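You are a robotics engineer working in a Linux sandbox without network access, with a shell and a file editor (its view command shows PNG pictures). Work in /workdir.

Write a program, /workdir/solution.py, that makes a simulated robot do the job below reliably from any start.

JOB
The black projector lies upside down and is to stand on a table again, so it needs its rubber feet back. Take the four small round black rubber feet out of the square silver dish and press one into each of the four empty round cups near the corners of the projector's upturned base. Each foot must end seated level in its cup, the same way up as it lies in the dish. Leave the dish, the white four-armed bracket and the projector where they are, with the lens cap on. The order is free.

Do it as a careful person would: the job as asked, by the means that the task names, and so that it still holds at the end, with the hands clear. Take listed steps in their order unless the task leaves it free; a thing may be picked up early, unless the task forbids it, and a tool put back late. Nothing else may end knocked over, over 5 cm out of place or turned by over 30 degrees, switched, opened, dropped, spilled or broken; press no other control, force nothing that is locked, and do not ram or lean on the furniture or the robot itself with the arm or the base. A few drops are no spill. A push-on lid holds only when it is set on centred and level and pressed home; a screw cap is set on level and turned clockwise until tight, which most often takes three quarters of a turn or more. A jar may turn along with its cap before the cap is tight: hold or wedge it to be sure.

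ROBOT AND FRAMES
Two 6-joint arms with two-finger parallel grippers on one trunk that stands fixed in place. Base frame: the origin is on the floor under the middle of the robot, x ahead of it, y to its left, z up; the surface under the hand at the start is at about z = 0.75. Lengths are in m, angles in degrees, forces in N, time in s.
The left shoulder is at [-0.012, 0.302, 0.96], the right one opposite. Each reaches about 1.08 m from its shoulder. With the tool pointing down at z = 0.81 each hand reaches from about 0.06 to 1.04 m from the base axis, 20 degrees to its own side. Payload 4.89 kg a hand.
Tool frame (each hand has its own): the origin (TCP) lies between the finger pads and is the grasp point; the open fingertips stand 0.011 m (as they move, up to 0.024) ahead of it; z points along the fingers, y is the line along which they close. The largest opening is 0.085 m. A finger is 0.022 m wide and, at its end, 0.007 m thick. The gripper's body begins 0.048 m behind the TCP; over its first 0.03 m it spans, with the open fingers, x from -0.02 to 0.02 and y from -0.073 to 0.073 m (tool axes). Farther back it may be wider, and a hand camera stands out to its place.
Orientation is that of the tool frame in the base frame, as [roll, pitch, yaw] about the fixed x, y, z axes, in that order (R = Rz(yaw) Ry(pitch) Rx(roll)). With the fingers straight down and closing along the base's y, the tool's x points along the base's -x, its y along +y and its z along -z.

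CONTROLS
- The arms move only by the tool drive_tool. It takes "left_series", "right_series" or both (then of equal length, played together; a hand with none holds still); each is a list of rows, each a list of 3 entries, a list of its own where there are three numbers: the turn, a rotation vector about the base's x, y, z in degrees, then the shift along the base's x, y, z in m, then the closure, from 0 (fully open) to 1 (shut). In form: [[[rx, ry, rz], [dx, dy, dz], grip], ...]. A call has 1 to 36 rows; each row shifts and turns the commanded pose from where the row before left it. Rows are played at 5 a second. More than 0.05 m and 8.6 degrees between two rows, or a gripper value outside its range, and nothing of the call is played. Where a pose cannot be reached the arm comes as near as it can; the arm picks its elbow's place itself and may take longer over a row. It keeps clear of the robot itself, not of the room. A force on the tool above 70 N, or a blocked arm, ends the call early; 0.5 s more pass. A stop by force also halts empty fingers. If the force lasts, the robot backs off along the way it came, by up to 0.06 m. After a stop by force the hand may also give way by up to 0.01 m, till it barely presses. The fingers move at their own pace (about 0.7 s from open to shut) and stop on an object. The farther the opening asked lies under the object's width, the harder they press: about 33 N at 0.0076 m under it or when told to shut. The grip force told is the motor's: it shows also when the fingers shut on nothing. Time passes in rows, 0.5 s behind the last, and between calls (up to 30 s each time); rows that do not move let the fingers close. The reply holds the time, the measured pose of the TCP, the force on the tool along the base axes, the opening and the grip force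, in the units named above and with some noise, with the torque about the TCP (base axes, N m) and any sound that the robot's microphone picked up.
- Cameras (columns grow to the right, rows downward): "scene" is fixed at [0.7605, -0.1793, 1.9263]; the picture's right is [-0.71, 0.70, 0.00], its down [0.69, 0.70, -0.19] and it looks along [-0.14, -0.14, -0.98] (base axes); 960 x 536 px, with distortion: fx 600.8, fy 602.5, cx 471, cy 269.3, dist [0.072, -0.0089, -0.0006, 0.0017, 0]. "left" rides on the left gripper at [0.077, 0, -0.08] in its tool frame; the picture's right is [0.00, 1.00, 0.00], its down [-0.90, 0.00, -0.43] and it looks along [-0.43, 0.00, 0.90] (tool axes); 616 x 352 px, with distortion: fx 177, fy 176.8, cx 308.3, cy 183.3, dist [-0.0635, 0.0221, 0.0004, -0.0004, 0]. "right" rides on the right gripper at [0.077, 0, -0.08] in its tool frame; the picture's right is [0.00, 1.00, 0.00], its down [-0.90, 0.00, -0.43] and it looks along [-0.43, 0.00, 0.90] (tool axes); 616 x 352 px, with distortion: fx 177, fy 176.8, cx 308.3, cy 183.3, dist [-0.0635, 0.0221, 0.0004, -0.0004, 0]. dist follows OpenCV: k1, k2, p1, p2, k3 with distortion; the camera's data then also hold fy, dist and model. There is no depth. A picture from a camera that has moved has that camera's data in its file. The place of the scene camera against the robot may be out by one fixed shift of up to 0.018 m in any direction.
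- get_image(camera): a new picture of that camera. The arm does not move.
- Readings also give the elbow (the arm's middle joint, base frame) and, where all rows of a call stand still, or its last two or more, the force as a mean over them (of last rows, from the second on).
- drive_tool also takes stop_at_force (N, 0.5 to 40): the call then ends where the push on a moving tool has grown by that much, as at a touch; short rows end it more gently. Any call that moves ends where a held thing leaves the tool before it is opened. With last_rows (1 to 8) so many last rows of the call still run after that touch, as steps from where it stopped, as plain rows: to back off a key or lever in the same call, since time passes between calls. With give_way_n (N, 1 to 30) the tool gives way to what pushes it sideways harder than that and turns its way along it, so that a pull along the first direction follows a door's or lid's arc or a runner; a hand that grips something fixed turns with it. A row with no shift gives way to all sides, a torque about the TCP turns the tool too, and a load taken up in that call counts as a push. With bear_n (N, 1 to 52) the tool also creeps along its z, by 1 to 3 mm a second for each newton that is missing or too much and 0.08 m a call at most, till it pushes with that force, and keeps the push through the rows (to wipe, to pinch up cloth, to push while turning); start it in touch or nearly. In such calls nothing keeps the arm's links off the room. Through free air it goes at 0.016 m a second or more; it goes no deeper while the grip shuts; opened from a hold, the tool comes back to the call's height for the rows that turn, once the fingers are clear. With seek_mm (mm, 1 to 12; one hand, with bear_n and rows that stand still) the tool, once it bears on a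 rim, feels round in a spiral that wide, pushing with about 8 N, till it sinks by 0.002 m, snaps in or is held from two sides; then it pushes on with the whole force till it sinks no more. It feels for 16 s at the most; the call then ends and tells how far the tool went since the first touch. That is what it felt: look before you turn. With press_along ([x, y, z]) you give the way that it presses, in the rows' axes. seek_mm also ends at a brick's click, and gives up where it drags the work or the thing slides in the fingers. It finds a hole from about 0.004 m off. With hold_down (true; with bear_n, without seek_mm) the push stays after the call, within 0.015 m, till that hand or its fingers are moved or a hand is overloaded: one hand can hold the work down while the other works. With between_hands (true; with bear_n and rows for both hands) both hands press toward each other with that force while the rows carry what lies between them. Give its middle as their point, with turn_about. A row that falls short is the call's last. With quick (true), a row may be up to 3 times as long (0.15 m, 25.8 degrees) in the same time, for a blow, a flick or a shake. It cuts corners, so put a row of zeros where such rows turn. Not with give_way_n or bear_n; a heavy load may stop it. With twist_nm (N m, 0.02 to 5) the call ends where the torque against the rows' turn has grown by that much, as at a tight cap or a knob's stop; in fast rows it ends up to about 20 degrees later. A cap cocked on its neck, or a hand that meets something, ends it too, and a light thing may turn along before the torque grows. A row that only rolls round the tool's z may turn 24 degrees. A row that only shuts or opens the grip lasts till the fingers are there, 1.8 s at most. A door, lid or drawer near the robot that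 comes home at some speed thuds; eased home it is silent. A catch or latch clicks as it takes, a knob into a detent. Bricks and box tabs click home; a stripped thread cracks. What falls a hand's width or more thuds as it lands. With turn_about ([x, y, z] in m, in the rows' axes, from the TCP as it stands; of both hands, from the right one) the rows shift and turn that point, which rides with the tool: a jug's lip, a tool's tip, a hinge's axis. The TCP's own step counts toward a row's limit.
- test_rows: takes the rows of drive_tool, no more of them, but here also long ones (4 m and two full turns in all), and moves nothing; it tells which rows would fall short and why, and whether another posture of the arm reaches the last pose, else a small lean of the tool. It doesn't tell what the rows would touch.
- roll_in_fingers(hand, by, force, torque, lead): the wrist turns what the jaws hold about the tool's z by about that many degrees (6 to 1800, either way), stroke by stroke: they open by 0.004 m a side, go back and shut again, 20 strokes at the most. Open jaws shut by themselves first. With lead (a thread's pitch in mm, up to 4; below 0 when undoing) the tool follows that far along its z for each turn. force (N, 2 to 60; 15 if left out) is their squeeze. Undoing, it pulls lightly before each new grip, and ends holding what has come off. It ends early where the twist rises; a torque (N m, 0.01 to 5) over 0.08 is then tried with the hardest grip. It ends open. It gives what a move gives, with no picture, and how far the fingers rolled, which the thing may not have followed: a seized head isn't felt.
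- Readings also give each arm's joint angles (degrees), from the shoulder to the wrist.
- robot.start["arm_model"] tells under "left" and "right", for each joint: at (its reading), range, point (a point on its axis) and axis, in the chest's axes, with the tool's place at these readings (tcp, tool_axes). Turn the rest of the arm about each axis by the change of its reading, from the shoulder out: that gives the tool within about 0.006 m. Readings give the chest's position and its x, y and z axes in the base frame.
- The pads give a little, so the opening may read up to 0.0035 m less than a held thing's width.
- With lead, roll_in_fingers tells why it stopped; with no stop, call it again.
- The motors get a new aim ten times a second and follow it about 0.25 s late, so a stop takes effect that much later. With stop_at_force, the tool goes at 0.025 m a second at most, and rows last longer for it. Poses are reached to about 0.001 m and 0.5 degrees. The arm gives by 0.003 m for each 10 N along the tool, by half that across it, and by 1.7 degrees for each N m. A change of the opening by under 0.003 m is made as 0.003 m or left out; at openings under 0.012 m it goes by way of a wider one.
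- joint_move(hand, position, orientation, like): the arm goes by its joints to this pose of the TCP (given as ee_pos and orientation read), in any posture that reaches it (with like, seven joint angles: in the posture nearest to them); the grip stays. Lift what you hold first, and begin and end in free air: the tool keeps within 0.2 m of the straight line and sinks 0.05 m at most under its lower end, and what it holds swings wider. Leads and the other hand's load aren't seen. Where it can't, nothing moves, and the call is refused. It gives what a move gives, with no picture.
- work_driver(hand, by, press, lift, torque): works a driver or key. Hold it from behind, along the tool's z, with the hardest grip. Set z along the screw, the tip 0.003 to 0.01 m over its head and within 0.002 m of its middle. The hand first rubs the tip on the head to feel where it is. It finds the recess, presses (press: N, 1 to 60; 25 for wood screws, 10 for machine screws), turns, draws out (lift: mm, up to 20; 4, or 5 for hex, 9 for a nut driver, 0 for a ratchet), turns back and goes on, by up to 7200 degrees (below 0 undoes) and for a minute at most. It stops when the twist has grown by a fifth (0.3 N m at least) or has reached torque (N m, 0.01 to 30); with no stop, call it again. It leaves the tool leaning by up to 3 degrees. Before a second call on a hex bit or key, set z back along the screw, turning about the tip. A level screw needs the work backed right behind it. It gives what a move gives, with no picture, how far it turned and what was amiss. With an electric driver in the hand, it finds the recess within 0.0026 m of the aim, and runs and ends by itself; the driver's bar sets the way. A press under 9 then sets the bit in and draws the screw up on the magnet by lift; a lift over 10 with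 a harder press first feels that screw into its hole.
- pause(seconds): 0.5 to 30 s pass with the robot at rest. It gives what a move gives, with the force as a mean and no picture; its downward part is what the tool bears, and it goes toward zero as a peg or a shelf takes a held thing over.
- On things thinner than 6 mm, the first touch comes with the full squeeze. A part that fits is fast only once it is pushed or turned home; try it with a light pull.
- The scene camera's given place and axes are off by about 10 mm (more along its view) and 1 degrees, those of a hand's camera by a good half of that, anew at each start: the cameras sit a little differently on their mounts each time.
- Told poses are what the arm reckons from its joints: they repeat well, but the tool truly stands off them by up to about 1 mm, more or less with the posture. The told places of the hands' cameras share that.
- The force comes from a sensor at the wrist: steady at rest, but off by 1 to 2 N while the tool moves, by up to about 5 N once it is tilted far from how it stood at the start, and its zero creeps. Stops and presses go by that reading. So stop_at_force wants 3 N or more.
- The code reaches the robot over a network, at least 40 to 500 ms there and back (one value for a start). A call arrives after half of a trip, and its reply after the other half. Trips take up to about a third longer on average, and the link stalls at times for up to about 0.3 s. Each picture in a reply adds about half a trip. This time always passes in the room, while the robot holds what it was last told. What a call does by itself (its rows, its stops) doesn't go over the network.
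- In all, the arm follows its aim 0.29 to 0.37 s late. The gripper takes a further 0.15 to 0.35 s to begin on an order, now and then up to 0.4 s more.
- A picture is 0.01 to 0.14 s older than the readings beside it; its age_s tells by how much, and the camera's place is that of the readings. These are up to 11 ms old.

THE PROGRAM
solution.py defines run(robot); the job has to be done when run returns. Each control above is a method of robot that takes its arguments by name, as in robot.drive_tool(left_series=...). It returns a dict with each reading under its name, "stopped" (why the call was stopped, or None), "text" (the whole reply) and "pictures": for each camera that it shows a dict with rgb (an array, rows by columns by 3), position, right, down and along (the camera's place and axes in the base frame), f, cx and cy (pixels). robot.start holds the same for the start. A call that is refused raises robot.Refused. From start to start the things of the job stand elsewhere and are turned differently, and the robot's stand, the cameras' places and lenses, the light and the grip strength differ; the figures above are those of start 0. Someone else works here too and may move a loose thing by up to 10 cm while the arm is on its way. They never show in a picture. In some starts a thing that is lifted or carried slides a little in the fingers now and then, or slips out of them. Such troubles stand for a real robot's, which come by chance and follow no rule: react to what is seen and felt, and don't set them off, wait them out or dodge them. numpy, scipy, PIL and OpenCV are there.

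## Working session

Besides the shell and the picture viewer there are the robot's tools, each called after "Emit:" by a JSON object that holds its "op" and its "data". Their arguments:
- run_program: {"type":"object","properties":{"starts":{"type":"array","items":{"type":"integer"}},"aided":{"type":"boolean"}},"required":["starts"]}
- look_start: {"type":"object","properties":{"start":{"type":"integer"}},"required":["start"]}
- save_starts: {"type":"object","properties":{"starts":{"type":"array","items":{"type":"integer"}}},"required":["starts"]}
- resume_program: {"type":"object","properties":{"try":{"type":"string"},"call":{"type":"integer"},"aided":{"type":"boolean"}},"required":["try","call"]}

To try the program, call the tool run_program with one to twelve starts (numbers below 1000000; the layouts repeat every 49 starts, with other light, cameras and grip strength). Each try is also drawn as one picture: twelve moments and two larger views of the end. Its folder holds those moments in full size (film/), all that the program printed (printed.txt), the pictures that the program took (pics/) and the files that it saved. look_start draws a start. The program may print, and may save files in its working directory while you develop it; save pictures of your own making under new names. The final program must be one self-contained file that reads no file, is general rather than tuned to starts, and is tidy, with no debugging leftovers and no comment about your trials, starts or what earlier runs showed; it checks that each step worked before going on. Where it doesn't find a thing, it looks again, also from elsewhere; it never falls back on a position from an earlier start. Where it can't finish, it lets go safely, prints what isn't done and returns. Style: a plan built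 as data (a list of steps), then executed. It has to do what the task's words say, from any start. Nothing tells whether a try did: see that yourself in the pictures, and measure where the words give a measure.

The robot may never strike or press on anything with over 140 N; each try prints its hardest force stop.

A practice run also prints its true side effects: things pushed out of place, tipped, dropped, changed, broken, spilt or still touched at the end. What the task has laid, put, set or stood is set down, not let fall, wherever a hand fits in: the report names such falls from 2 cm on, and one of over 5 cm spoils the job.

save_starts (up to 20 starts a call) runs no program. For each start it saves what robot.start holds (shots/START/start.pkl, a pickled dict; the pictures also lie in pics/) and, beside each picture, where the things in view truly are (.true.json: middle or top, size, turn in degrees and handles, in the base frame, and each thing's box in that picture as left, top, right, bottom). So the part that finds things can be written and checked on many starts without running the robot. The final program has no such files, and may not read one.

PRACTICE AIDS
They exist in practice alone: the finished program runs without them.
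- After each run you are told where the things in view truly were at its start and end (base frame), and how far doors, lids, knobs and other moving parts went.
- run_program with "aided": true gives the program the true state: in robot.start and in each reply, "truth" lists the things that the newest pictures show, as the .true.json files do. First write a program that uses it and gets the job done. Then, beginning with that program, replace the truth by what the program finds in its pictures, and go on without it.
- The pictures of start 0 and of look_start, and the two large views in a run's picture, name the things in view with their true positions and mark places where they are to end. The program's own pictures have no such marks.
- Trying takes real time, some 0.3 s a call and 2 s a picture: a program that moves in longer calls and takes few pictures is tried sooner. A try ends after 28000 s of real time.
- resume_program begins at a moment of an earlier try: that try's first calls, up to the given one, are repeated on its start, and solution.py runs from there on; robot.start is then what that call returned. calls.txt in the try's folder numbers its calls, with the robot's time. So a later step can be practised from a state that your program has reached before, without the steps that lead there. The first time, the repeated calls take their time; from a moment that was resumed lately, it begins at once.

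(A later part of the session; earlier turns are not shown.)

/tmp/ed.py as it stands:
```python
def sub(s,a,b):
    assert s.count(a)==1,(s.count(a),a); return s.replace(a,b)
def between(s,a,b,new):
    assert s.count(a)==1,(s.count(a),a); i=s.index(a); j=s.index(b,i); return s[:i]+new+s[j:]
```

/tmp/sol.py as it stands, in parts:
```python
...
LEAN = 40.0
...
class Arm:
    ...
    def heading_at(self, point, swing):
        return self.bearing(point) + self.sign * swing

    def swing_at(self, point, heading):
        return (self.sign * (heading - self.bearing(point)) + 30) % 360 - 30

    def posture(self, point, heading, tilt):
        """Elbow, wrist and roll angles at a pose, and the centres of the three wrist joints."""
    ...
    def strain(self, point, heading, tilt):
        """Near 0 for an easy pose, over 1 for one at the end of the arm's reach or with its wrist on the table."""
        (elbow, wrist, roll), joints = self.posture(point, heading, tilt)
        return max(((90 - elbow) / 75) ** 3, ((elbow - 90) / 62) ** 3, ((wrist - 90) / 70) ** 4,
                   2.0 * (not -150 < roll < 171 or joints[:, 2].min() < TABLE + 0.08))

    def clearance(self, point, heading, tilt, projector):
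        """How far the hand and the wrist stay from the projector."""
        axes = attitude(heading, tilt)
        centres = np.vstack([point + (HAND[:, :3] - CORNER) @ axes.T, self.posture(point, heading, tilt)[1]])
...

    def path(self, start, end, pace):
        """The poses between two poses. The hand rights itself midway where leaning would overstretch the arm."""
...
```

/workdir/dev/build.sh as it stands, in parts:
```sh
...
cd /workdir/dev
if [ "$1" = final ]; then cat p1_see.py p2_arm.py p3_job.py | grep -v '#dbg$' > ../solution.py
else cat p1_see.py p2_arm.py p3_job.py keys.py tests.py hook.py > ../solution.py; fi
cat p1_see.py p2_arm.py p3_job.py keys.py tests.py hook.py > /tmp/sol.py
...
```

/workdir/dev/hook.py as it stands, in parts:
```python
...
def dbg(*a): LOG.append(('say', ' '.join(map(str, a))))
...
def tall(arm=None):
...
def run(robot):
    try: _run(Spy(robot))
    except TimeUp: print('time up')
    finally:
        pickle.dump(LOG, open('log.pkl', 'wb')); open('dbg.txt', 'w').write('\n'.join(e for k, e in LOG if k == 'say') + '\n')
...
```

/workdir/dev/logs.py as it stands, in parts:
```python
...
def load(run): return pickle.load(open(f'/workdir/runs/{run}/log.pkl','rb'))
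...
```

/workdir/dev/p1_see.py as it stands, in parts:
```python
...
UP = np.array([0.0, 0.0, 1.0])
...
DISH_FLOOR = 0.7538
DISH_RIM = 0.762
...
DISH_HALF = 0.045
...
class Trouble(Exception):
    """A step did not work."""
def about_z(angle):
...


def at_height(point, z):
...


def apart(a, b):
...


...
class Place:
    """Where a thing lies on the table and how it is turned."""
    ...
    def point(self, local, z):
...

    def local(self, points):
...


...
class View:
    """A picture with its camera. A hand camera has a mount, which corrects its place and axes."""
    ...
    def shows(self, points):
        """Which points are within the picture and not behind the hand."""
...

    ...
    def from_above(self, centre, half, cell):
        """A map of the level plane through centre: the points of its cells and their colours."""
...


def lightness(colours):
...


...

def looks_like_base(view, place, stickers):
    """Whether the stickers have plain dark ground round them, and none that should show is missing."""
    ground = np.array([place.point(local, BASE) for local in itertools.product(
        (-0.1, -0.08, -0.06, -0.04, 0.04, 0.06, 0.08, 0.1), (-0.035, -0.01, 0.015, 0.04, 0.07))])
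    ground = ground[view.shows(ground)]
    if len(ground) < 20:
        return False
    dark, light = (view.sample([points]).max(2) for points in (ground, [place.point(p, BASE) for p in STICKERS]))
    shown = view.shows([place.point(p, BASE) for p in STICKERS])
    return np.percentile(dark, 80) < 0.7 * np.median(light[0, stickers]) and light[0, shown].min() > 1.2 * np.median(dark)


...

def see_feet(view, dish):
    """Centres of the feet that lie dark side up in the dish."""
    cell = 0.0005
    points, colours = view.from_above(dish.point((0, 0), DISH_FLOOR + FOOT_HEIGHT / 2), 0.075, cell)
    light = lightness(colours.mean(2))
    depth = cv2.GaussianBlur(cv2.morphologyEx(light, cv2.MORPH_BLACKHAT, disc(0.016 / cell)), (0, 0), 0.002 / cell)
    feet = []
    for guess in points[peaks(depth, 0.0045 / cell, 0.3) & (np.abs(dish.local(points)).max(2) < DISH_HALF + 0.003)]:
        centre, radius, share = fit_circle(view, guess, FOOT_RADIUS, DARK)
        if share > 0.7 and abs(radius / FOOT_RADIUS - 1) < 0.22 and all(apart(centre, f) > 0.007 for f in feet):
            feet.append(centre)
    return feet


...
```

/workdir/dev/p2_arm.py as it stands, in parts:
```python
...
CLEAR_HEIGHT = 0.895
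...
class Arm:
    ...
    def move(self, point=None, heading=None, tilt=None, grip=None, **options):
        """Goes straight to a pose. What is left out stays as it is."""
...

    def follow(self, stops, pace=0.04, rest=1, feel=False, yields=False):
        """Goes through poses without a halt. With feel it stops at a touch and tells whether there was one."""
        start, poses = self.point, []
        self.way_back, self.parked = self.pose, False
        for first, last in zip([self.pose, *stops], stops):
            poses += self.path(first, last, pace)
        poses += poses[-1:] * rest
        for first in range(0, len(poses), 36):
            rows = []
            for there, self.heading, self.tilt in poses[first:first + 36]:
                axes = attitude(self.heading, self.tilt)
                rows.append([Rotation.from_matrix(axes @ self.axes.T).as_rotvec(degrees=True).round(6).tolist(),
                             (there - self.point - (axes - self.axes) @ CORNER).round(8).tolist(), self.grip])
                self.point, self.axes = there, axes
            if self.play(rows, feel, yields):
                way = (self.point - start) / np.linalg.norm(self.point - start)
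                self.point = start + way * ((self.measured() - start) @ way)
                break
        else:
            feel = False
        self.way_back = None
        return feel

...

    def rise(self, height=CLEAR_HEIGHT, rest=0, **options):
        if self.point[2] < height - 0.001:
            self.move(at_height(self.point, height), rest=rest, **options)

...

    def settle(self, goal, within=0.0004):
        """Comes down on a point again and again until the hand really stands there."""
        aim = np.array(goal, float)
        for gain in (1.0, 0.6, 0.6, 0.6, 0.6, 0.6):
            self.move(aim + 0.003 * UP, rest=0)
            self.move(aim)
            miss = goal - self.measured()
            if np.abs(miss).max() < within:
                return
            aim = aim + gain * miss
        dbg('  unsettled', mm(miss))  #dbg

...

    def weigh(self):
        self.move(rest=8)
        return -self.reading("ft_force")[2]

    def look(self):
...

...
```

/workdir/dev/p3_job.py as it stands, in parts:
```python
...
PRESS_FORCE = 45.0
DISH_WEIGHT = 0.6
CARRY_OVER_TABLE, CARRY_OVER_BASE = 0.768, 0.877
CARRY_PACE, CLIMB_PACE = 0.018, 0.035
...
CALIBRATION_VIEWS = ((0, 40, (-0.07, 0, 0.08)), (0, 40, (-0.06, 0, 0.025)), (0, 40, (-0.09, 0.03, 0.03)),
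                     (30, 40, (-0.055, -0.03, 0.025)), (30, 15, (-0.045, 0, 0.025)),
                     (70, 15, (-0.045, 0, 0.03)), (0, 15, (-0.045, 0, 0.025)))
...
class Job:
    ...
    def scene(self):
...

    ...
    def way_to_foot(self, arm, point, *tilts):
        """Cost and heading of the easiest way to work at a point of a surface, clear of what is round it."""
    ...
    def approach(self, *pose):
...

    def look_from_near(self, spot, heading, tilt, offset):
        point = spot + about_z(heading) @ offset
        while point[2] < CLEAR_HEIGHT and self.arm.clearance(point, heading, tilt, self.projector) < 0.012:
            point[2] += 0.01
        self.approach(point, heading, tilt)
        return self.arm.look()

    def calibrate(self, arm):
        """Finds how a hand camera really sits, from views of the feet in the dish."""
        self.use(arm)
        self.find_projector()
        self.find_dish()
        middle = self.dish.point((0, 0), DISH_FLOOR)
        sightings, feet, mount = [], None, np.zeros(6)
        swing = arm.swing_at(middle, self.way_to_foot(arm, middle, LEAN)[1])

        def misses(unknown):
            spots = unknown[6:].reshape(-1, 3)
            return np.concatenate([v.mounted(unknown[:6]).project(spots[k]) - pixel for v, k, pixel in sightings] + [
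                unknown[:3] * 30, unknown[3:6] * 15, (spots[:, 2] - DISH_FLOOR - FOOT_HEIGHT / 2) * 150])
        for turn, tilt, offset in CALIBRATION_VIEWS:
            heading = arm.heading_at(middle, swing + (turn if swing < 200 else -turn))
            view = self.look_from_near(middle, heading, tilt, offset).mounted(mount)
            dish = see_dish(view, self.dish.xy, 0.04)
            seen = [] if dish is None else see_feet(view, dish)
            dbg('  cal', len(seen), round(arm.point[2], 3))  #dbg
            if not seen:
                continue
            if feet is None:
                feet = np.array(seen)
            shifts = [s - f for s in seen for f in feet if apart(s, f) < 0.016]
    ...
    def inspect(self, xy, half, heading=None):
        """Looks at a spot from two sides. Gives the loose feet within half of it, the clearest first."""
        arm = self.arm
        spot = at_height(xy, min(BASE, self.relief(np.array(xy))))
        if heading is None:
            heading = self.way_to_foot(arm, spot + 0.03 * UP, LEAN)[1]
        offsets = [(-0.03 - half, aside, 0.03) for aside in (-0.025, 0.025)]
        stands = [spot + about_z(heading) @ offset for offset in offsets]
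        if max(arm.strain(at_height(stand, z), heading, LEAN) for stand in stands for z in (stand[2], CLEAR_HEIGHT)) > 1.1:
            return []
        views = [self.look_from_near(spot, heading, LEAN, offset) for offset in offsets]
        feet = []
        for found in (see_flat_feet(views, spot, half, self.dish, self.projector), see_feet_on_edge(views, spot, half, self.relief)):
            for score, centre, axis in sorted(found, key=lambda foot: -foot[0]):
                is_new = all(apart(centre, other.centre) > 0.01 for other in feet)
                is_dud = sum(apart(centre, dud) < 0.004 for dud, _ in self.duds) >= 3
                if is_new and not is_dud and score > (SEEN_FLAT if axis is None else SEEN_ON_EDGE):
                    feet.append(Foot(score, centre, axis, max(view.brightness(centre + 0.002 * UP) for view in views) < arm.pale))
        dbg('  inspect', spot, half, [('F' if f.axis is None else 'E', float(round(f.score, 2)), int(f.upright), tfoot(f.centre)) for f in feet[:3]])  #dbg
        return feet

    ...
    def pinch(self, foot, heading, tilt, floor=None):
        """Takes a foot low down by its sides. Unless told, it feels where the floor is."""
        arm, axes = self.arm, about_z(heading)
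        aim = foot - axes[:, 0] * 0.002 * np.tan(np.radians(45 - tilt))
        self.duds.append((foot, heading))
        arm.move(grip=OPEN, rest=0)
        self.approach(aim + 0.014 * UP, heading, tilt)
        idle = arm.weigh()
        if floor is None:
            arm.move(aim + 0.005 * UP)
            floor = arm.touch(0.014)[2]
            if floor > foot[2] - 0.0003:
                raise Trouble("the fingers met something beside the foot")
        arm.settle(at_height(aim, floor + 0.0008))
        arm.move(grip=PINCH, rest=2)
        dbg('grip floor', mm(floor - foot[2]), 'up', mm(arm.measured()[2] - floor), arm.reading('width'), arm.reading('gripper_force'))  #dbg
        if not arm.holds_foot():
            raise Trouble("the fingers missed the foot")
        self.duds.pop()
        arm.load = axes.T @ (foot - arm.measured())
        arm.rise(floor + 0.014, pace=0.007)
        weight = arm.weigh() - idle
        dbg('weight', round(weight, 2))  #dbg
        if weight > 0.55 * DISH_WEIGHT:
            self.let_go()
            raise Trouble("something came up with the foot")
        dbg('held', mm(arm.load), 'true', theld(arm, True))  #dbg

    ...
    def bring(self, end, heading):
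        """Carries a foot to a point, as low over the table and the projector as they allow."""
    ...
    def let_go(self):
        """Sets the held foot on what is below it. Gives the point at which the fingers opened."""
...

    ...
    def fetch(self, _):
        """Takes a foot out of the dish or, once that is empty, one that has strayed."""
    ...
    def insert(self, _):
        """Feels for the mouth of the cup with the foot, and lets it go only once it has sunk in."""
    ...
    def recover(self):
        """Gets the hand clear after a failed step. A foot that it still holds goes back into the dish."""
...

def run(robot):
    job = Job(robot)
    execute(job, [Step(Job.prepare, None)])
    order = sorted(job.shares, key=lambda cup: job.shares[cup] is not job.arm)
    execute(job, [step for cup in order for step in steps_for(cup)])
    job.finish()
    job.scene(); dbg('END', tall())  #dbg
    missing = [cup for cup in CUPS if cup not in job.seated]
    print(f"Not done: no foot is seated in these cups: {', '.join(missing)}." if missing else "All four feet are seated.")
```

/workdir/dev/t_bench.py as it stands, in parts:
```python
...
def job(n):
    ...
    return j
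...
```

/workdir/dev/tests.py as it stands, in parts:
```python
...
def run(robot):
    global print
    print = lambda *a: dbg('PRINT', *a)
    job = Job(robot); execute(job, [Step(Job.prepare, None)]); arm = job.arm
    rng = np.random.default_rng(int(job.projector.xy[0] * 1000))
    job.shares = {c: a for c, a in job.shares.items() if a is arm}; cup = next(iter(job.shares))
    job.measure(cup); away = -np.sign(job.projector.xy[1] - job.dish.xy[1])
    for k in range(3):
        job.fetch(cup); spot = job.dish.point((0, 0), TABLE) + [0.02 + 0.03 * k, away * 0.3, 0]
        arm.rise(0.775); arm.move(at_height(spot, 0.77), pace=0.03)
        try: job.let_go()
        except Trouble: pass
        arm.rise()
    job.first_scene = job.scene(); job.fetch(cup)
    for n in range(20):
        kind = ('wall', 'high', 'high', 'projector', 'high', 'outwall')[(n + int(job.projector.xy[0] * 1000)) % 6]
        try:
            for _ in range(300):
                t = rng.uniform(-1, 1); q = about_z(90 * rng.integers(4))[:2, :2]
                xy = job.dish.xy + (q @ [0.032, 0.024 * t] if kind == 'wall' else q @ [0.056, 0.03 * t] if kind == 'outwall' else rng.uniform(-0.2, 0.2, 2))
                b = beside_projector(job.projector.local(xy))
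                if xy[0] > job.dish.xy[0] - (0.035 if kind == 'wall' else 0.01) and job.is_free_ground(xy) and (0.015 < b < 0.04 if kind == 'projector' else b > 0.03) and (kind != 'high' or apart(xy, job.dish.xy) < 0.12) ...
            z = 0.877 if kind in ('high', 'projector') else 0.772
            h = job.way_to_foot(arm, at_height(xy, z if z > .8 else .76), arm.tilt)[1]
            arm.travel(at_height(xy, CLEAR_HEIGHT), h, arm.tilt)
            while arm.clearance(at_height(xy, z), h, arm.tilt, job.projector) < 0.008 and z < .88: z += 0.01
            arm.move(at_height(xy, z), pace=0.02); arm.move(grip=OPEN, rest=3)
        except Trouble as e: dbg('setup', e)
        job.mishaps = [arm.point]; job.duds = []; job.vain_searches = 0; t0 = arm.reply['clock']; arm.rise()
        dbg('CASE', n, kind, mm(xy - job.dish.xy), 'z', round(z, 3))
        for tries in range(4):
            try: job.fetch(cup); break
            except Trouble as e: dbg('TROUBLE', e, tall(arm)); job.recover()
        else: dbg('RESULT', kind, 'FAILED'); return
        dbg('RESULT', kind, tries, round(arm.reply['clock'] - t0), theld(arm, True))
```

Emit:
{"op": "run_program", "data": {"starts": [0,9,13,16,30,32], "aided": true}}

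```text
start 0: the program crashed; ended at 108 s after 61 calls; force stops 0; side effects: none; picture: runs/026_start0/film.png
truly, at the start (base frame, m): rubber foot middle [0.548, -0.118, 0.756], turned -90.0 degrees; lens side rear foot cup top [0.538, -0.472, 0.865], turned -171.0 degrees; rubber foot middle [0.512, -0.118, 0.756], turned -90.0 degrees; lens side front foot cup top [0.514, -0.315, 0.865], turned -171.0 degrees; rubber foot middle [0.548, -0.082, 0.756], turned -90.0 degrees; vent side rear foot cup top [0.764, -0.437, 0.865], turned -171.0 degrees; rubber foot middle [0.512, -0.082, 0.756], turned -90.0 degrees; vent side front foot cup top [0.74, -0.28, 0.865], turned -171.0 degrees; screw dish middle [0.53, -0.1, 0.756], turned -90.0 degrees; projector middle [0.636, -0.359, 0.81], turned -171.0 degrees; lens cap middle [0.532, -0.218, 0.822], turned -171.0 degrees; ceiling bracket middle [1.156, -0.34, 0.775], turned -90.0 degrees; tilt foot middle [0.606, -0.267, 0.857], turned -171.0 degrees; focus ring middle [0.533, -0.228, 0.822], turned to 20.0 degrees (shut 0.0, open 120.0)
truly, at the end (base frame, m): rubber foot middle [0.548, -0.118, 0.756], turned -90.0 degrees; lens side rear foot cup top [0.538, -0.472, 0.865], turned -171.0 degrees; rubber foot middle [0.512, -0.118, 0.756], turned -90.0 degrees; lens side front foot cup top [0.514, -0.315, 0.865], turned -171.0 degrees; rubber foot middle [0.548, -0.082, 0.757], turned -90.0 degrees; vent side rear foot cup top [0.764, -0.437, 0.865], turned -171.0 degrees; rubber foot middle [0.512, -0.082, 0.756], turned -90.0 degrees; vent side front foot cup top [0.74, -0.28, 0.865], turned -171.0 degrees; screw dish middle [0.53, -0.1, 0.756], turned -90.0 degrees; projector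 middle [0.636, -0.359, 0.81], turned -171.0 degrees; lens cap middle [0.532, -0.218, 0.823], turned -171.0 degrees; ceiling bracket middle [1.156, -0.34, 0.775], turned -90.0 degrees; focus ring middle [0.533, -0.228, 0.823], turned to 20.0 degrees (shut 0.0, open 120.0); tilt foot middle [0.606, -0.267, 0.857], turned -171.0 degrees; dust filter middle [0.781, -0.367, 0.817], turned -171.0 degrees
truly, parts that move: focus ring turns from 0 (shut) to 120 (open) degrees: 20 at the start, 20 to 20 on the way, 20 at the end
Traceback (most recent call last):
  File "solution.py", line 1439, in run
    try: _run(Spy(robot))
         ~~~~^^^^^^^^^^^^
  File "solution.py", line 1327, in run
    job.fetch(cup); spot = job.dish.point((0, 0), TABLE) + [0.02 + 0.03 * k, away * 0.3, 0]
    ~~~~~~~~~^^^^^
  File "solution.py", line 1176, in fetch
    self.pinch(foot, self.way_to_foot(arm, at_height(foot, DISH_FLOOR), tilt)[1], tilt)
    ~~~~~~~~~~^^^^^^^^^^^^^^^^^^^^^^^^^^^^^^^^^^^^^^^^^^^^^^^^^^^^^^^^^^^^^^^^^^^^^^^^^
  File "solution.py", line 980, in pinch
    raise Trouble("something came up with the foot")
<run_path>.Trouble: something came up with the foot

start 9: the program crashed; ended at 104 s after 77 calls; force stops 0; side effects: none; picture: runs/026_start9/film.png
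truly, at the start (base frame, m): lens side rear foot cup top [0.648, 0.415, 0.865], turned 55.0 degrees; lens side front foot cup top [0.779, 0.325, 0.865], turned 55.0 degrees; vent side rear foot cup top [0.518, 0.227, 0.865], turned 55.0 degrees; vent side front foot cup top [0.648, 0.137, 0.865], turned 55.0 degrees; screw dish middle [0.58, -0.05, 0.756], turned -90.0 degrees; projector middle [0.662, 0.266, 0.81], turned 55.0 degrees; lens cap middle [0.836, 0.245, 0.822], turned 55.0 degrees; ceiling bracket middle [1.206, -0.29, 0.775], turned -90.0 degrees; tilt foot middle [0.75, 0.225, 0.857], turned 55.0 degrees; focus ring middle [0.828, 0.25, 0.822], turned to 20.0 degrees (shut 0.0, open 120.0); dust filter middle [0.557, 0.167, 0.817], turned 55.0 degrees
truly, at the end (base frame, m): rubber foot middle [0.598, -0.068, 0.756], turned -90.0 degrees; lens side rear foot cup top [0.648, 0.415, 0.865], turned 55.0 degrees; rubber foot middle [0.562, -0.068, 0.756], turned -90.0 degrees; lens side front foot cup top [0.779, 0.325, 0.865], turned 55.0 degrees; rubber foot middle [0.598, -0.032, 0.756], turned -90.0 degrees; rubber foot middle [0.562, -0.032, 0.756], turned -90.0 degrees; vent side front foot cup top [0.648, 0.137, 0.865], turned 55.0 degrees; screw dish middle [0.58, -0.05, 0.756], turned -90.0 degrees; projector middle [0.662, 0.266, 0.81], turned 55.0 degrees; lens cap middle [0.836, 0.245, 0.822], turned 55.0 degrees; ceiling bracket middle [1.206, -0.29, 0.775], turned -90.0 degrees; dust filter middle [0.557, 0.167, 0.817], turned 55.0 degrees; focus ring middle [0.828, 0.25, 0.822], turned to 20.0 degrees (shut 0.0, open 120.0); precision screwdriver middle [1.057, -0.273, 0.757], turned 39.0 degrees; inner pliers handle middle [1.035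, -0.302, 0.756], turned to -0.0 degrees (shut 0.0, open 172.0)
truly, parts that move: focus ring turns from 0 (shut) to 120 (open) degrees: 20 at the start, 20 to 20 on the way, 20 at the end; console power button slides from 0 (shut) to 2 (open) mm: -0 at the start, -0 to -0 on the way, -0 at the end; inner pliers handle turns from 0 (shut) to 172 (open) degrees: -0 at the start, -0 to -0 on the way, -0 at the end; outer pliers handle turns from 0 (shut) to 172 (open) degrees: -0 at the start, -0 to -0 on the way, -0 at the end
Traceback (most recent call last):
  File "solution.py", line 1439, in run
    try: _run(Spy(robot))
         ~~~~^^^^^^^^^^^^
  File "solution.py", line 1325, in run
    job.measure(cup); away = -np.sign(job.projector.xy[1] - job.dish.xy[1])
    ~~~~~~~~~~~^^^^^
  File "solution.py", line 1147, in measure
    self.calibrate(arm)
    ~~~~~~~~~~~~~~^^^^^
  File "solution.py", line 833, in calibrate
    view = self.look_from_near(middle, heading, tilt, offset).mounted(mount)
           ~~~~~~~~~~~~~~~~~~~^^^^^^^^^^^^^^^^^^^^^^^^^^^^^^^
  File "solution.py", line 815, in look_from_near
    self.approach(point, heading, tilt)
    ~~~~~~~~~~~~~^^^^^^^^^^^^^^^^^^^^^^
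  File "solution.py", line 809, in approach
    (self.arm.move if self.is_near_and_clear(*pose) else self.arm.travel)(*pose)
    ~~~~~~~~~~~~~~~~~~~~~~~~~~~~~~~~~~~~~~~~~~~~~~~~~~~~~~~~~~~~~~~~~~~~~^^^^^^^
  File "solution.py", line 567, in travel
    self.rise()
    ~~~~~~~~~^^
  File "solution.py", line 563, in rise
    self.move(at_height(self.point, height), rest=rest, **options)
    ~~~~~~~~~^^^^^^^^^^^^^^^^^^^^^^^^^^^^^^^^^^^^^^^^^^^^^^^^^^^^^
  File "solution.py", line 513, in move
    return self.follow([[old if new is None else new for old, new in zip(self.pose, (point, heading, tilt))]], **options)
           ~~~~~~~~~~~^^^^^^^^^^^^^^^^^^^^^^^^^^^^^^^^^^^^^^^^^^^^^^^^^^^^^^^^^^^^^^^^^^^^^^^^^^^^^^^^^^^^^^^^^^^^^^^^^^^
  File "solution.py", line 529, in follow
    if self.play(rows, feel, yields):
       ~~~~~~~~~^^^^^^^^^^^^^^^^^^^^
  File "solution.py", line 555, in play
    raise Trouble(f"{self.side} arm: {fault}")
<run_path>.Trouble: left arm: it fell short of its aim

start 13: the program crashed; ended at 146 s after 83 calls; force stops 0; side effects: none; picture: runs/026_start13/film.png
truly, at the start (base frame, m): lens side rear foot cup top [0.97, 0.135, 0.865], turned -17.0 degrees; lens side front foot cup top [0.924, -0.017, 0.865], turned -17.0 degrees; vent side rear foot cup top [0.752, 0.202, 0.865], turned -17.0 degrees; vent side front foot cup top [0.705, 0.051, 0.865], turned -17.0 degrees; screw dish middle [0.58, -0.05, 0.756], turned -90.0 degrees; projector middle [0.833, 0.077, 0.81], turned -17.0 degrees; lens cap middle [0.865, -0.096, 0.822], turned -17.0 degrees; ceiling bracket middle [1.206, -0.29, 0.775], turned -90.0 degrees; dust filter middle [0.706, 0.147, 0.817], turned -17.0 degrees; tilt foot middle [0.82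, -0.02, 0.857], turned -17.0 degrees
truly, at the end (base frame, m): rubber foot middle [0.598, -0.068, 0.757], turned -90.0 degrees; lens side rear foot cup top [0.97, 0.135, 0.865], turned -17.0 degrees; rubber foot middle [0.562, -0.068, 0.756], turned -90.0 degrees; lens side front foot cup top [0.924, -0.017, 0.865], turned -17.0 degrees; rubber foot middle [0.598, -0.032, 0.756], turned -90.0 degrees; vent side rear foot cup top [0.752, 0.202, 0.865], turned -17.0 degrees; rubber foot middle [0.562, -0.032, 0.756], turned -90.0 degrees; vent side front foot cup top [0.705, 0.051, 0.865], turned -17.0 degrees; screw dish middle [0.58, -0.05, 0.756], turned -90.0 degrees; projector middle [0.833, 0.077, 0.81], turned -17.0 degrees; lens cap middle [0.865, -0.096, 0.823], turned -17.0 degrees; ceiling bracket middle [1.206, -0.29, 0.775], turned -90.0 degrees; tilt foot middle [0.82, -0.02, 0.857], turned -17.0 degrees; dust filter middle [0.706, 0.147, 0.817], turned -17.0 degrees; focus ring middle [0.868, -0.086, 0.823], turned to 20.0 degrees (shut 0.0, open 120.0)
truly, parts that move: focus ring turns from 0 (shut) to 120 (open) degrees: 20 at the start, 20 to 20 on the way, 20 at the end; console power button slides from 0 (shut) to 2 (open) mm: -0 at the start, -0 to -0 on the way, -0 at the end
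Traceback (most recent call last):
  File "solution.py", line 1439, in run
    try: _run(Spy(robot))
         ~~~~^^^^^^^^^^^^
  File "solution.py", line 1327, in run
    job.fetch(cup); spot = job.dish.point((0, 0), TABLE) + [0.02 + 0.03 * k, away * 0.3, 0]
    ~~~~~~~~~^^^^^
  File "solution.py", line 1176, in fetch
    self.pinch(foot, self.way_to_foot(arm, at_height(foot, DISH_FLOOR), tilt)[1], tilt)
    ~~~~~~~~~~^^^^^^^^^^^^^^^^^^^^^^^^^^^^^^^^^^^^^^^^^^^^^^^^^^^^^^^^^^^^^^^^^^^^^^^^^
  File "solution.py", line 980, in pinch
    raise Trouble("something came up with the foot")
<run_path>.Trouble: something came up with the foot

start 16: the program crashed; ended at 152 s after 85 calls; force stops 0; side effects: none; picture: runs/026_start16/film.png
truly, at the start (base frame, m): lens side rear foot cup top [0.507, -0.377, 0.865], turned 178.0 degrees; lens side front foot cup top [0.513, -0.218, 0.865], turned 178.0 degrees; vent side rear foot cup top [0.736, -0.385, 0.865], turned 178.0 degrees; vent side front foot cup top [0.742, -0.227, 0.865], turned 178.0 degrees; screw dish middle [0.58, -0.05, 0.756], turned -90.0 degrees; projector middle [0.625, -0.285, 0.81], turned 178.0 degrees; lens cap middle [0.549, -0.127, 0.822], turned 178.0 degrees; ceiling bracket middle [1.206, -0.29, 0.775], turned -90.0 degrees; tilt foot middle [0.613, -0.188, 0.857], turned 178.0 degrees; focus ring middle [0.549, -0.136, 0.822], turned to 20.0 degrees (shut 0.0, open 120.0)
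truly, at the end (base frame, m): rubber foot middle [0.598, -0.068, 0.756], turned -90.0 degrees; lens side rear foot cup top [0.507, -0.377, 0.865], turned 178.0 degrees; rubber foot middle [0.562, -0.068, 0.756], turned -90.0 degrees; lens side front foot cup top [0.513, -0.218, 0.865], turned 178.0 degrees; rubber foot middle [0.598, -0.032, 0.756], turned -90.0 degrees; vent side rear foot cup top [0.736, -0.385, 0.865], turned 178.0 degrees; rubber foot middle [0.562, -0.032, 0.757], turned -90.0 degrees; vent side front foot cup top [0.742, -0.227, 0.865], turned 178.0 degrees; screw dish middle [0.58, -0.05, 0.756], turned -90.0 degrees; projector middle [0.625, -0.285, 0.81], turned 178.0 degrees; lens cap middle [0.549, -0.127, 0.823], turned 178.0 degrees; ceiling bracket middle [1.206, -0.29, 0.775], turned -90.0 degrees; focus ring middle [0.549, -0.136, 0.823], turned to 20.0 degrees (shut 0.0, open 120.0); tilt foot middle [0.613, -0.188, 0.857], turned 178.0 degrees; dust filter middle [0.766, -0.32, 0.817], turned 178.0 degrees
truly, parts that move: focus ring turns from 0 (shut) to 120 (open) degrees: 20 at the start, 20 to 20 on the way, 20 at the end
Traceback (most recent call last):
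  File "solution.py", line 1439, in run
    try: _run(Spy(robot))
         ~~~~^^^^^^^^^^^^
  File "solution.py", line 1327, in run
    job.fetch(cup); spot = job.dish.point((0, 0), TABLE) + [0.02 + 0.03 * k, away * 0.3, 0]
    ~~~~~~~~~^^^^^
  File "solution.py", line 1176, in fetch
    self.pinch(foot, self.way_to_foot(arm, at_height(foot, DISH_FLOOR), tilt)[1], tilt)
    ~~~~~~~~~~^^^^^^^^^^^^^^^^^^^^^^^^^^^^^^^^^^^^^^^^^^^^^^^^^^^^^^^^^^^^^^^^^^^^^^^^^
  File "solution.py", line 980, in pinch
    raise Trouble("something came up with the foot")
<run_path>.Trouble: something came up with the foot

start 30: the program crashed; ended at 118 s after 70 calls; force stops 0; side effects: none; picture: runs/026_start30/film.png
truly, at the start (base frame, m): lens side rear foot cup top [0.739, 0.374, 0.865], turned 16.0 degrees; lens side front foot cup top [0.782, 0.221, 0.865], turned 16.0 degrees; vent side rear foot cup top [0.519, 0.312, 0.865], turned 16.0 degrees; vent side front foot cup top [0.561, 0.16, 0.865], turned 16.0 degrees; screw dish middle [0.53, 0.0, 0.756], turned -90.0 degrees; projector middle [0.655, 0.251, 0.81], turned 16.0 degrees; lens cap middle [0.775, 0.123, 0.822], turned 16.0 degrees; ceiling bracket middle [1.156, -0.24, 0.775], turned -90.0 degrees; tilt foot middle [0.696, 0.163, 0.857], turned 16.0 degrees; dust filter middle [0.51, 0.241, 0.817], turned 16.0 degrees; focus ring middle [0.772, 0.132, 0.822], turned to 20.0 degrees (shut 0.0, open 120.0)
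truly, at the end (base frame, m): rubber foot middle [0.548, -0.018, 0.756], turned -90.0 degrees; lens side rear foot cup top [0.739, 0.374, 0.865], turned 16.0 degrees; rubber foot middle [0.513, -0.018, 0.757], turned -90.0 degrees; lens side front foot cup top [0.782, 0.221, 0.865], turned 16.0 degrees; rubber foot middle [0.548, 0.018, 0.756], turned -90.0 degrees; vent side rear foot cup top [0.519, 0.312, 0.865], turned 16.0 degrees; rubber foot middle [0.512, 0.018, 0.756], turned -90.0 degrees; screw dish middle [0.53, 0.0, 0.756], turned -90.0 degrees; projector middle [0.655, 0.251, 0.81], turned 16.0 degrees; lens cap middle [0.775, 0.123, 0.823], turned 16.0 degrees; ceiling bracket middle [1.156, -0.24, 0.775], turned -90.0 degrees; focus ring middle [0.772, 0.132, 0.823], turned to 20.0 degrees (shut 0.0, open 120.0)
truly, parts that move: focus ring turns from 0 (shut) to 120 (open) degrees: 20 at the start, 20 to 20 on the way, 20 at the end; console power button slides from 0 (shut) to 2 (open) mm: -0 at the start, -0 to -0 on the way, -0 at the end
Traceback (most recent call last):
  File "solution.py", line 1439, in run
    try: _run(Spy(robot))
         ~~~~^^^^^^^^^^^^
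  File "solution.py", line 1327, in run
    job.fetch(cup); spot = job.dish.point((0, 0), TABLE) + [0.02 + 0.03 * k, away * 0.3, 0]
    ~~~~~~~~~^^^^^
  File "solution.py", line 1176, in fetch
    self.pinch(foot, self.way_to_foot(arm, at_height(foot, DISH_FLOOR), tilt)[1], tilt)
    ~~~~~~~~~~^^^^^^^^^^^^^^^^^^^^^^^^^^^^^^^^^^^^^^^^^^^^^^^^^^^^^^^^^^^^^^^^^^^^^^^^^
  File "solution.py", line 980, in pinch
    raise Trouble("something came up with the foot")
<run_path>.Trouble: something came up with the foot

start 32: the program crashed; ended at 166 s after 111 calls; force stops 0; side effects: none; picture: runs/026_start32/film.png
truly, at the start (base frame, m): lens side rear foot cup top [0.932, 0.094, 0.865], turned -21.0 degrees; rubber foot middle [0.512, -0.018, 0.756], turned -90.0 degrees; lens side front foot cup top [0.875, -0.054, 0.865], turned -21.0 degrees; vent side rear foot cup top [0.718, 0.176, 0.865], turned -21.0 degrees; rubber foot middle [0.512, 0.018, 0.756], turned -90.0 degrees; vent side front foot cup top [0.662, 0.028, 0.865], turned -21.0 degrees; screw dish middle [0.53, 0.0, 0.756], turned -90.0 degrees; projector middle [0.791, 0.046, 0.81], turned -21.0 degrees; lens cap middle [0.811, -0.129, 0.822], turned -21.0 degrees; ceiling bracket middle [1.156, -0.24, 0.775], turned -90.0 degrees; dust filter middle [0.669, 0.124, 0.817], turned -21.0 degrees; tilt foot middle [0.771, -0.05, 0.857], turned -21.0 degrees; focus ring middle [0.815, -0.12, 0.822], turned to 20.0 degrees (shut 0.0, open 120.0)
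truly, at the end (base frame, m): rubber foot middle [0.548, -0.018, 0.756], turned -90.0 degrees; lens side rear foot cup top [0.932, 0.094, 0.865], turned -21.0 degrees; rubber foot middle [0.581, -0.302, 0.753], turned -90.0 degrees; lens side front foot cup top [0.875, -0.054, 0.865], turned -21.0 degrees; rubber foot middle [0.547, 0.018, 0.757], turned -90.0 degrees; vent side rear foot cup top [0.718, 0.176, 0.865], turned -21.0 degrees; rubber foot middle [0.551, -0.302, 0.753], turned -90.0 degrees; vent side front foot cup top [0.662, 0.028, 0.865], turned -21.0 degrees; screw dish middle [0.53, 0.0, 0.756], turned -90.0 degrees; projector middle [0.791, 0.046, 0.81], turned -21.0 degrees; lens cap middle [0.811, -0.129, 0.823], turned -21.0 degrees; ceiling bracket middle [1.156, -0.24, 0.775], turned -90.0 degrees; dust filter middle [0.669, 0.124, 0.817], turned -21.0 degrees; tilt foot middle [0.771, -0.05, 0.857], turned -21.0 degrees; focus ring middle [0.815, -0.12, 0.823], turned to 20.0 degrees (shut 0.0, open 120.0)
truly, parts that move: focus ring turns from 0 (shut) to 120 (open) degrees: 20 at the start, 20 to 20 on the way, 20 at the end; console power button slides from 0 (shut) to 2 (open) mm: -0 at the start, -0 to -0 on the way, -0 at the end; second bracket arm slides from -48 (shut) to 22 (open) mm: 0 at the start, 0 to 0 on the way, 0 at the end; inner pliers handle turns from 0 (shut) to 172 (open) degrees: -0 at the start, -0 to -0 on the way, -0 at the end; first bracket arm slides from -46 (shut) to 24 (open) mm: -0 at the start, -0 to -0 on the way, -0 at the end; outer pliers handle turns from 0 (shut) to 172 (open) degrees: -0 at the start, -0 to -0 on the way, -0 at the end
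Traceback (most recent call last):
  File "solution.py", line 1439, in run
    try: _run(Spy(robot))
         ~~~~^^^^^^^^^^^^
  File "solution.py", line 1327, in run
    job.fetch(cup); spot = job.dish.point((0, 0), TABLE) + [0.02 + 0.03 * k, away * 0.3, 0]
    ~~~~~~~~~^^^^^
  File "solution.py", line 1176, in fetch
    self.pinch(foot, self.way_to_foot(arm, at_height(foot, DISH_FLOOR), tilt)[1], tilt)
    ~~~~~~~~~~^^^^^^^^^^^^^^^^^^^^^^^^^^^^^^^^^^^^^^^^^^^^^^^^^^^^^^^^^^^^^^^^^^^^^^^^^
  File "solution.py", line 980, in pinch
    raise Trouble("something came up with the foot")
<run_path>.Trouble: something came up with the foot
```

```bash
cd /workdir; for d in runs/026_*; do echo "## $d"; grep "CASE\|RESULT\|TROUBLE\|setup\|PRINT" $d/dbg.txt | cut -c1-150; done; cat runs/026_*/dbg.txt | grep "^weight" | awk '{print $2}' | sort -n | tr '\n' ' '
```

```text
## runs/026_start0
## runs/026_start13
## runs/026_start16
## runs/026_start30
## runs/026_start32
## runs/026_start9
PRINT prepare (all cups): left arm: it fell short of its aim.
TROUBLE prepare left arm: it fell short of its aim at [ 0.686  -0.0624  0.8699] [([0.598, -0.068, 0.756], 0), ([0.562, -0.068, 0.756], 0), ([0.598, -0
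PRINT While getting clear: left arm: it fell short of its aim.
PRINT While getting clear: left arm: it fell short of its aim.
PRINT While getting clear: left arm: it fell short of its aim.
PRINT prepare (all cups): left arm: it fell short of its aim.
TROUBLE prepare left arm: it fell short of its aim at [ 0.6841 -0.061   0.8803] [([0.598, -0.068, 0.756], 0), ([0.562, -0.068, 0.756], 0), ([0.598, -0
PRINT While getting clear: left arm: it fell short of its aim.
PRINT While getting clear: left arm: it fell short of its aim.
PRINT While getting clear: left arm: it fell short of its aim.
PRINT prepare (all cups): left arm: it fell short of its aim.
TROUBLE prepare left arm: it fell short of its aim at [ 0.6827 -0.0612  0.8884] [([0.598, -0.068, 0.756], 0), ([0.598, -0.032, 0.756], 0)]
PRINT prepare (all cups): left arm: it fell short of its aim.
TROUBLE prepare left arm: it fell short of its aim at [ 0.6823 -0.0608  0.895 ] [([0.598, -0.068, 0.756], 0), ([0.598, -0.032, 0.756], 0)]
PRINT prepare (all cups): left arm: it fell short of its aim.
TROUBLE prepare left arm: it fell short of its aim at [ 0.6823 -0.0608  0.895 ] [([0.598, -0.068, 0.756], 0), ([0.598, -0.032, 0.756], 0)]
PRINT prepare (all cups): left arm: it fell short of its aim.
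TROUBLE prepare left arm: it fell short of its aim at [ 0.6814 -0.0601  0.8939] [([0.598, -0.032, 0.756], 0)]
PRINT prepare (all cups): left arm: it fell short of its aim.
TROUBLE prepare left arm: it fell short of its aim at [ 0.6803 -0.06    0.9053] []
PRINT prepare (all cups): left arm: it fell short of its aim.
TROUBLE prepare left arm: it fell short of its aim at [ 0.682  -0.061   0.8945] [([0.598, -0.068, 0.756], 0), ([0.562, -0.068, 0.756], 0)]
PRINT prepare (all cups): left arm: it fell short of its aim.
TROUBLE prepare left arm: it fell short of its aim at [ 0.682  -0.061   0.8945] [([0.598, -0.068, 0.756], 0), ([0.562, -0.068, 0.756], 0)]
PRINT prepare (all cups): left arm: it fell short of its aim.
TROUBLE prepare left arm: it fell short of its aim at [ 0.6825 -0.0601  0.8942] [([0.598, -0.032, 0.756], 0), ([0.562, -0.032, 0.756], 0)]
0.2 0.2 0.4 0.5 0.5 0.9 1.2 
```

```bash
cd /workdir/dev; grep -m3 "STOP\|share" ../runs/026_start9/dbg.txt; cat > /tmp/t.py <<'E'
import sys; sys.path.insert(0,'/workdir/dev')
from t_bench import *
j=job(9); a=j.arms[1]; m=j.dish.point((0,0),DISH_FLOOR)
c,h=j.way_to_foot(a,m,LEAN); sw=a.swing_at(m,h); print(c,sw)
for turn,tilt,off in CALIBRATION_VIEWS:
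    h=a.heading_at(m,sw+turn); p=m+about_z(h)@off; print(turn,tilt,p.round(3),[round(a.strain(at_height(p,z),h,tilt),2) for z in (p[2],.895)],a.posture(p,h,tilt)[0].round(), round(a.clearance(p,h,tilt,j.projector),3))
import cv2
def vw(f):
    d=json.load(open(f[:-4]+'.json')); d['rgb']=cv2.imread(f)[:,:,::-1]; return d
print(json.load(open('/workdir/runs/025_start2/pics/'+sorted(x for x in __import__('os').listdir('/workdir/runs/025_start2/pics') if 'left.json' in x)[0])).keys())
place=Place((.531,-.046),0)
for r in ('024','025'):
    F=sorted(glob.glob(f'/workdir/runs/{r}_start2/pics/*left.png')); A,B=[View(vw(f),np.zeros(6)) for f in (F[1],F[0])]
    (points, old), (_, new) = (view.from_above(place.point((0, 0), DISH_RIM), 0.06, 0.001) for view in (A, B))
    change = lightness(new).min(2) - lightness(old).min(2)
    rim = (abs(np.abs(place.local(points)).max(2) - DISH_HALF) < 0.008) & A.shows(points)
    print(r,[np.mean(np.abs(change[rim] - np.median(change[rim])) > t).round(2) for t in (.2,.3,.4)])
E
python3 /tmp/t.py
```

```text
share l 0.21 cup 100/40; l 0.17 cup 30/40; l 0.21 cup 120/40; l 0.20 cup 45/40;
STOP None [ -0.8   0.6 -25.1] 0.0187
STOP None [ -1.1   0.5 -24.9] 0.0187
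0.20797649015398612 120.0
0 40 [ 0.647 -0.028  0.834] [np.float64(0.25), np.float64(0.35)] [43. 67. 30.] 0.023
0 40 [ 0.637 -0.032  0.779] [np.float64(0.17), np.float64(0.29)] [48. 67. 30.] 0.008
0 40 [ 0.675 -0.051  0.784] [np.float64(0.5), np.float64(0.95)] [30. 67. 31.] 0.028
30 40 [ 0.64  -0.032  0.779] [np.float64(0.76), np.float64(1.73)] [22. 82. 10.] 0.029
30 15 [ 0.624 -0.059  0.779] [np.float64(0.04), np.float64(0.09)] [64. 86. 16.] 0.061
70 15 [ 0.608 -0.086  0.784] [np.float64(0.06), np.float64(0.11)] [ 61.  95. -18.] 0.105
0 15 [ 0.623 -0.036  0.779] [np.float64(0.01), np.float64(0.03)] [73. 80. 42.] 0.052
dict_keys(['position', 'right', 'down', 'along', 'f', 'cx', 'cy', 'fy', 'dist', 'model', 'age_s'])
024 [np.float64(0.0), np.float64(0.0), np.float64(0.0)]
025 [np.float64(0.39), np.float64(0.27), np.float64(0.19)]
```

```bash
cd /workdir/dev; cat > /tmp/e.py <<'E'
from ed import *
s=open('p1_see.py').read()
s=sub(s,'''def see_feet(view, dish):''','''def has_moved(dish, before, after):
    """Whether the dish's rim differs between two views from one pose."""
    (points, old), (_, new) = (view.from_above(dish.point((0, 0), DISH_RIM), 0.075, 0.001) for view in (before, after))
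    rim = (np.abs(np.abs(dish.local(points)).max(2) - DISH_HALF) < 0.008) & before.shows(points)
    change = (lightness(new).min(2) - lightness(old).min(2))[rim]
    dbg('moved', rim.any() and np.mean(np.abs(change - np.median(change)) > 0.25).round(2))  #dbg
    return rim.any() and np.mean(np.abs(change - np.median(change)) > 0.25) > 0.14


def see_feet(view, dish):''')
open('p1_see.py','w').write(s)
s=open('p2_arm.py').read()
s=between(s,'    def weigh','    def look','')
s=between(s,'    def rise','    def settle','''    def eased(self, point, heading, tilt):
        """A pose with its tilt lessened as far as the arm's reach calls for."""
        return min(((point, heading, lean) for lean in np.linspace(tilt, 0, 9)), key=lambda pose: max(1.0, self.strain(*pose)))

    def rise(self, height=CLEAR_HEIGHT, rest=0, **options):
        if self.point[2] < height - 0.001:
            pose = at_height(self.point, height), self.heading, self.tilt
            self.move(*(self.eased(*pose) if self.load is None else pose), rest=rest, **options)

    def travel(self, point, heading, tilt):
        """Goes to a pose by way of a height that clears everything on the table."""
        self.rise()
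        if point[2] < CLEAR_HEIGHT:
            self.move(*self.eased(at_height(point, CLEAR_HEIGHT), heading, tilt), rest=0)
        self.move(point, heading, tilt, pace=0.02 if point[2] < CLEAR_HEIGHT else 0.04)

''')
s=sub(s,'''        start, poses = self.point, []
''','''        if self.strain(*stops[-1]) > 1.6 and not feel:
            raise Trouble(f"the {self.side} arm does not reach that far")
        start, poses = self.point, []
''')
open('p2_arm.py','w').write(s)
s=open('p3_job.py').read()
s=sub(s,'DISH_WEIGHT = 0.6\n','')
s=sub(s,'''        idle = arm.weigh()
''','''        before = arm.look() if apart(foot, self.dish.xy) < 0.07 else None
''')
s=between(s,"        arm.rise(floor + 0.014, pace=0.007)\n","        dbg('held'",'''        arm.move(aim + 0.014 * UP, pace=0.007)
        if before is not None and has_moved(self.dish, before, arm.look()):
            self.let_go()
            raise Trouble("the dish moved with the foot")
''')
s=sub(s,'''            heading = arm.heading_at(middle, swing + (turn if swing < 200 else -turn))
''','''            heading = min((arm.heading_at(middle, swing + either) for either in (turn, -turn)),
                          key=lambda way: max(0.7, arm.strain(middle + about_z(way) @ offset, way, tilt)))
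''')
s=sub(s,'''        stands = [spot + about_z(heading) @ offset for offset in offsets]
        if max(arm.strain(at_height(stand, z), heading, LEAN) for stand in stands for z in (stand[2], CLEAR_HEIGHT)) > 1.1:
            return []
''','''        if max(arm.strain(*self.stand(spot, heading, LEAN, offset)) for offset in offsets) > 1.2:
            return []
''')
s=between(s,'    def look_from_near','    def calibrate','''    def stand(self, spot, heading, tilt, offset):
        """The pose at an offset from a spot, or as much higher as the projector calls for."""
        point = spot + about_z(heading) @ offset
        while point[2] < CLEAR_HEIGHT and self.arm.clearance(point, heading, tilt, self.projector) < 0.012:
            point[2] += 0.01
        return self.arm.eased(point, heading, tilt)

    def look_from_near(self, *where):
        self.approach(*self.stand(*where))
        return self.arm.look()

''')
open('p3_job.py','w').write(s)
s=open('tests.py').read()
s=sub(s,'def run(robot):','''def fetch(job, cup):
    for tries in range(4):
        try: job.fetch(cup); return tries
        except Trouble as e: dbg('TROUBLE', e, tall(job.arm)); job.recover()
    dbg('RESULT FAILED'); raise TimeUp
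def run(robot):''')
s=sub(s,'        job.fetch(cup); spot','        fetch(job, cup); spot')
s=sub(s,'job.scene(); job.fetch(cup)','job.scene(); fetch(job, cup)')
s=between(s,'''        for tries in range(4):
            try: job.fetch(cup); break''',"        dbg('RESULT', kind, tries",'        tries = fetch(job, cup)\n')
s=sub(s,'''arm.rise(0.775); arm.move(at_height(spot, 0.77), pace=0.03)
        try: job.let_go()''','''try: arm.rise(0.775); job.bring(at_height(spot, 0.77), job.way_to_foot(arm, spot, arm.tilt)[1]); job.let_go()''')
open('tests.py','w').write(s)
s=open('hook.py').read()
s=sub(s,"    except TimeUp: print('time up')\n","    except TimeUp: pass\n    except Exception: import traceback; dbg('CRASH', traceback.format_exc()); sys.stdout.write('CRASH')\n")
open('hook.py','w').write(s)
E
PYTHONPATH=/tmp python3 /tmp/e.py; ./build.sh dev; cat > res.sh <<'E'
#!/bin/bash
cd /workdir; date; for d in runs/$1_*; do echo "## $d"; grep "CASE\|RESULT\|TROUBLE\|setup\|PRINT\|CRASH" $d/dbg.txt | cut -c1-${2:-110} | awk '/^CASE/{printf "%s ",$0;next}{print}'; done; cat runs/$1_*/dbg.txt | grep "^moved" | awk '{print $2}' | sort -n | uniq -c | tr -s '\n ' ' '
E
chmod +x res.sh
```

```text
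1458 ../solution.py
```

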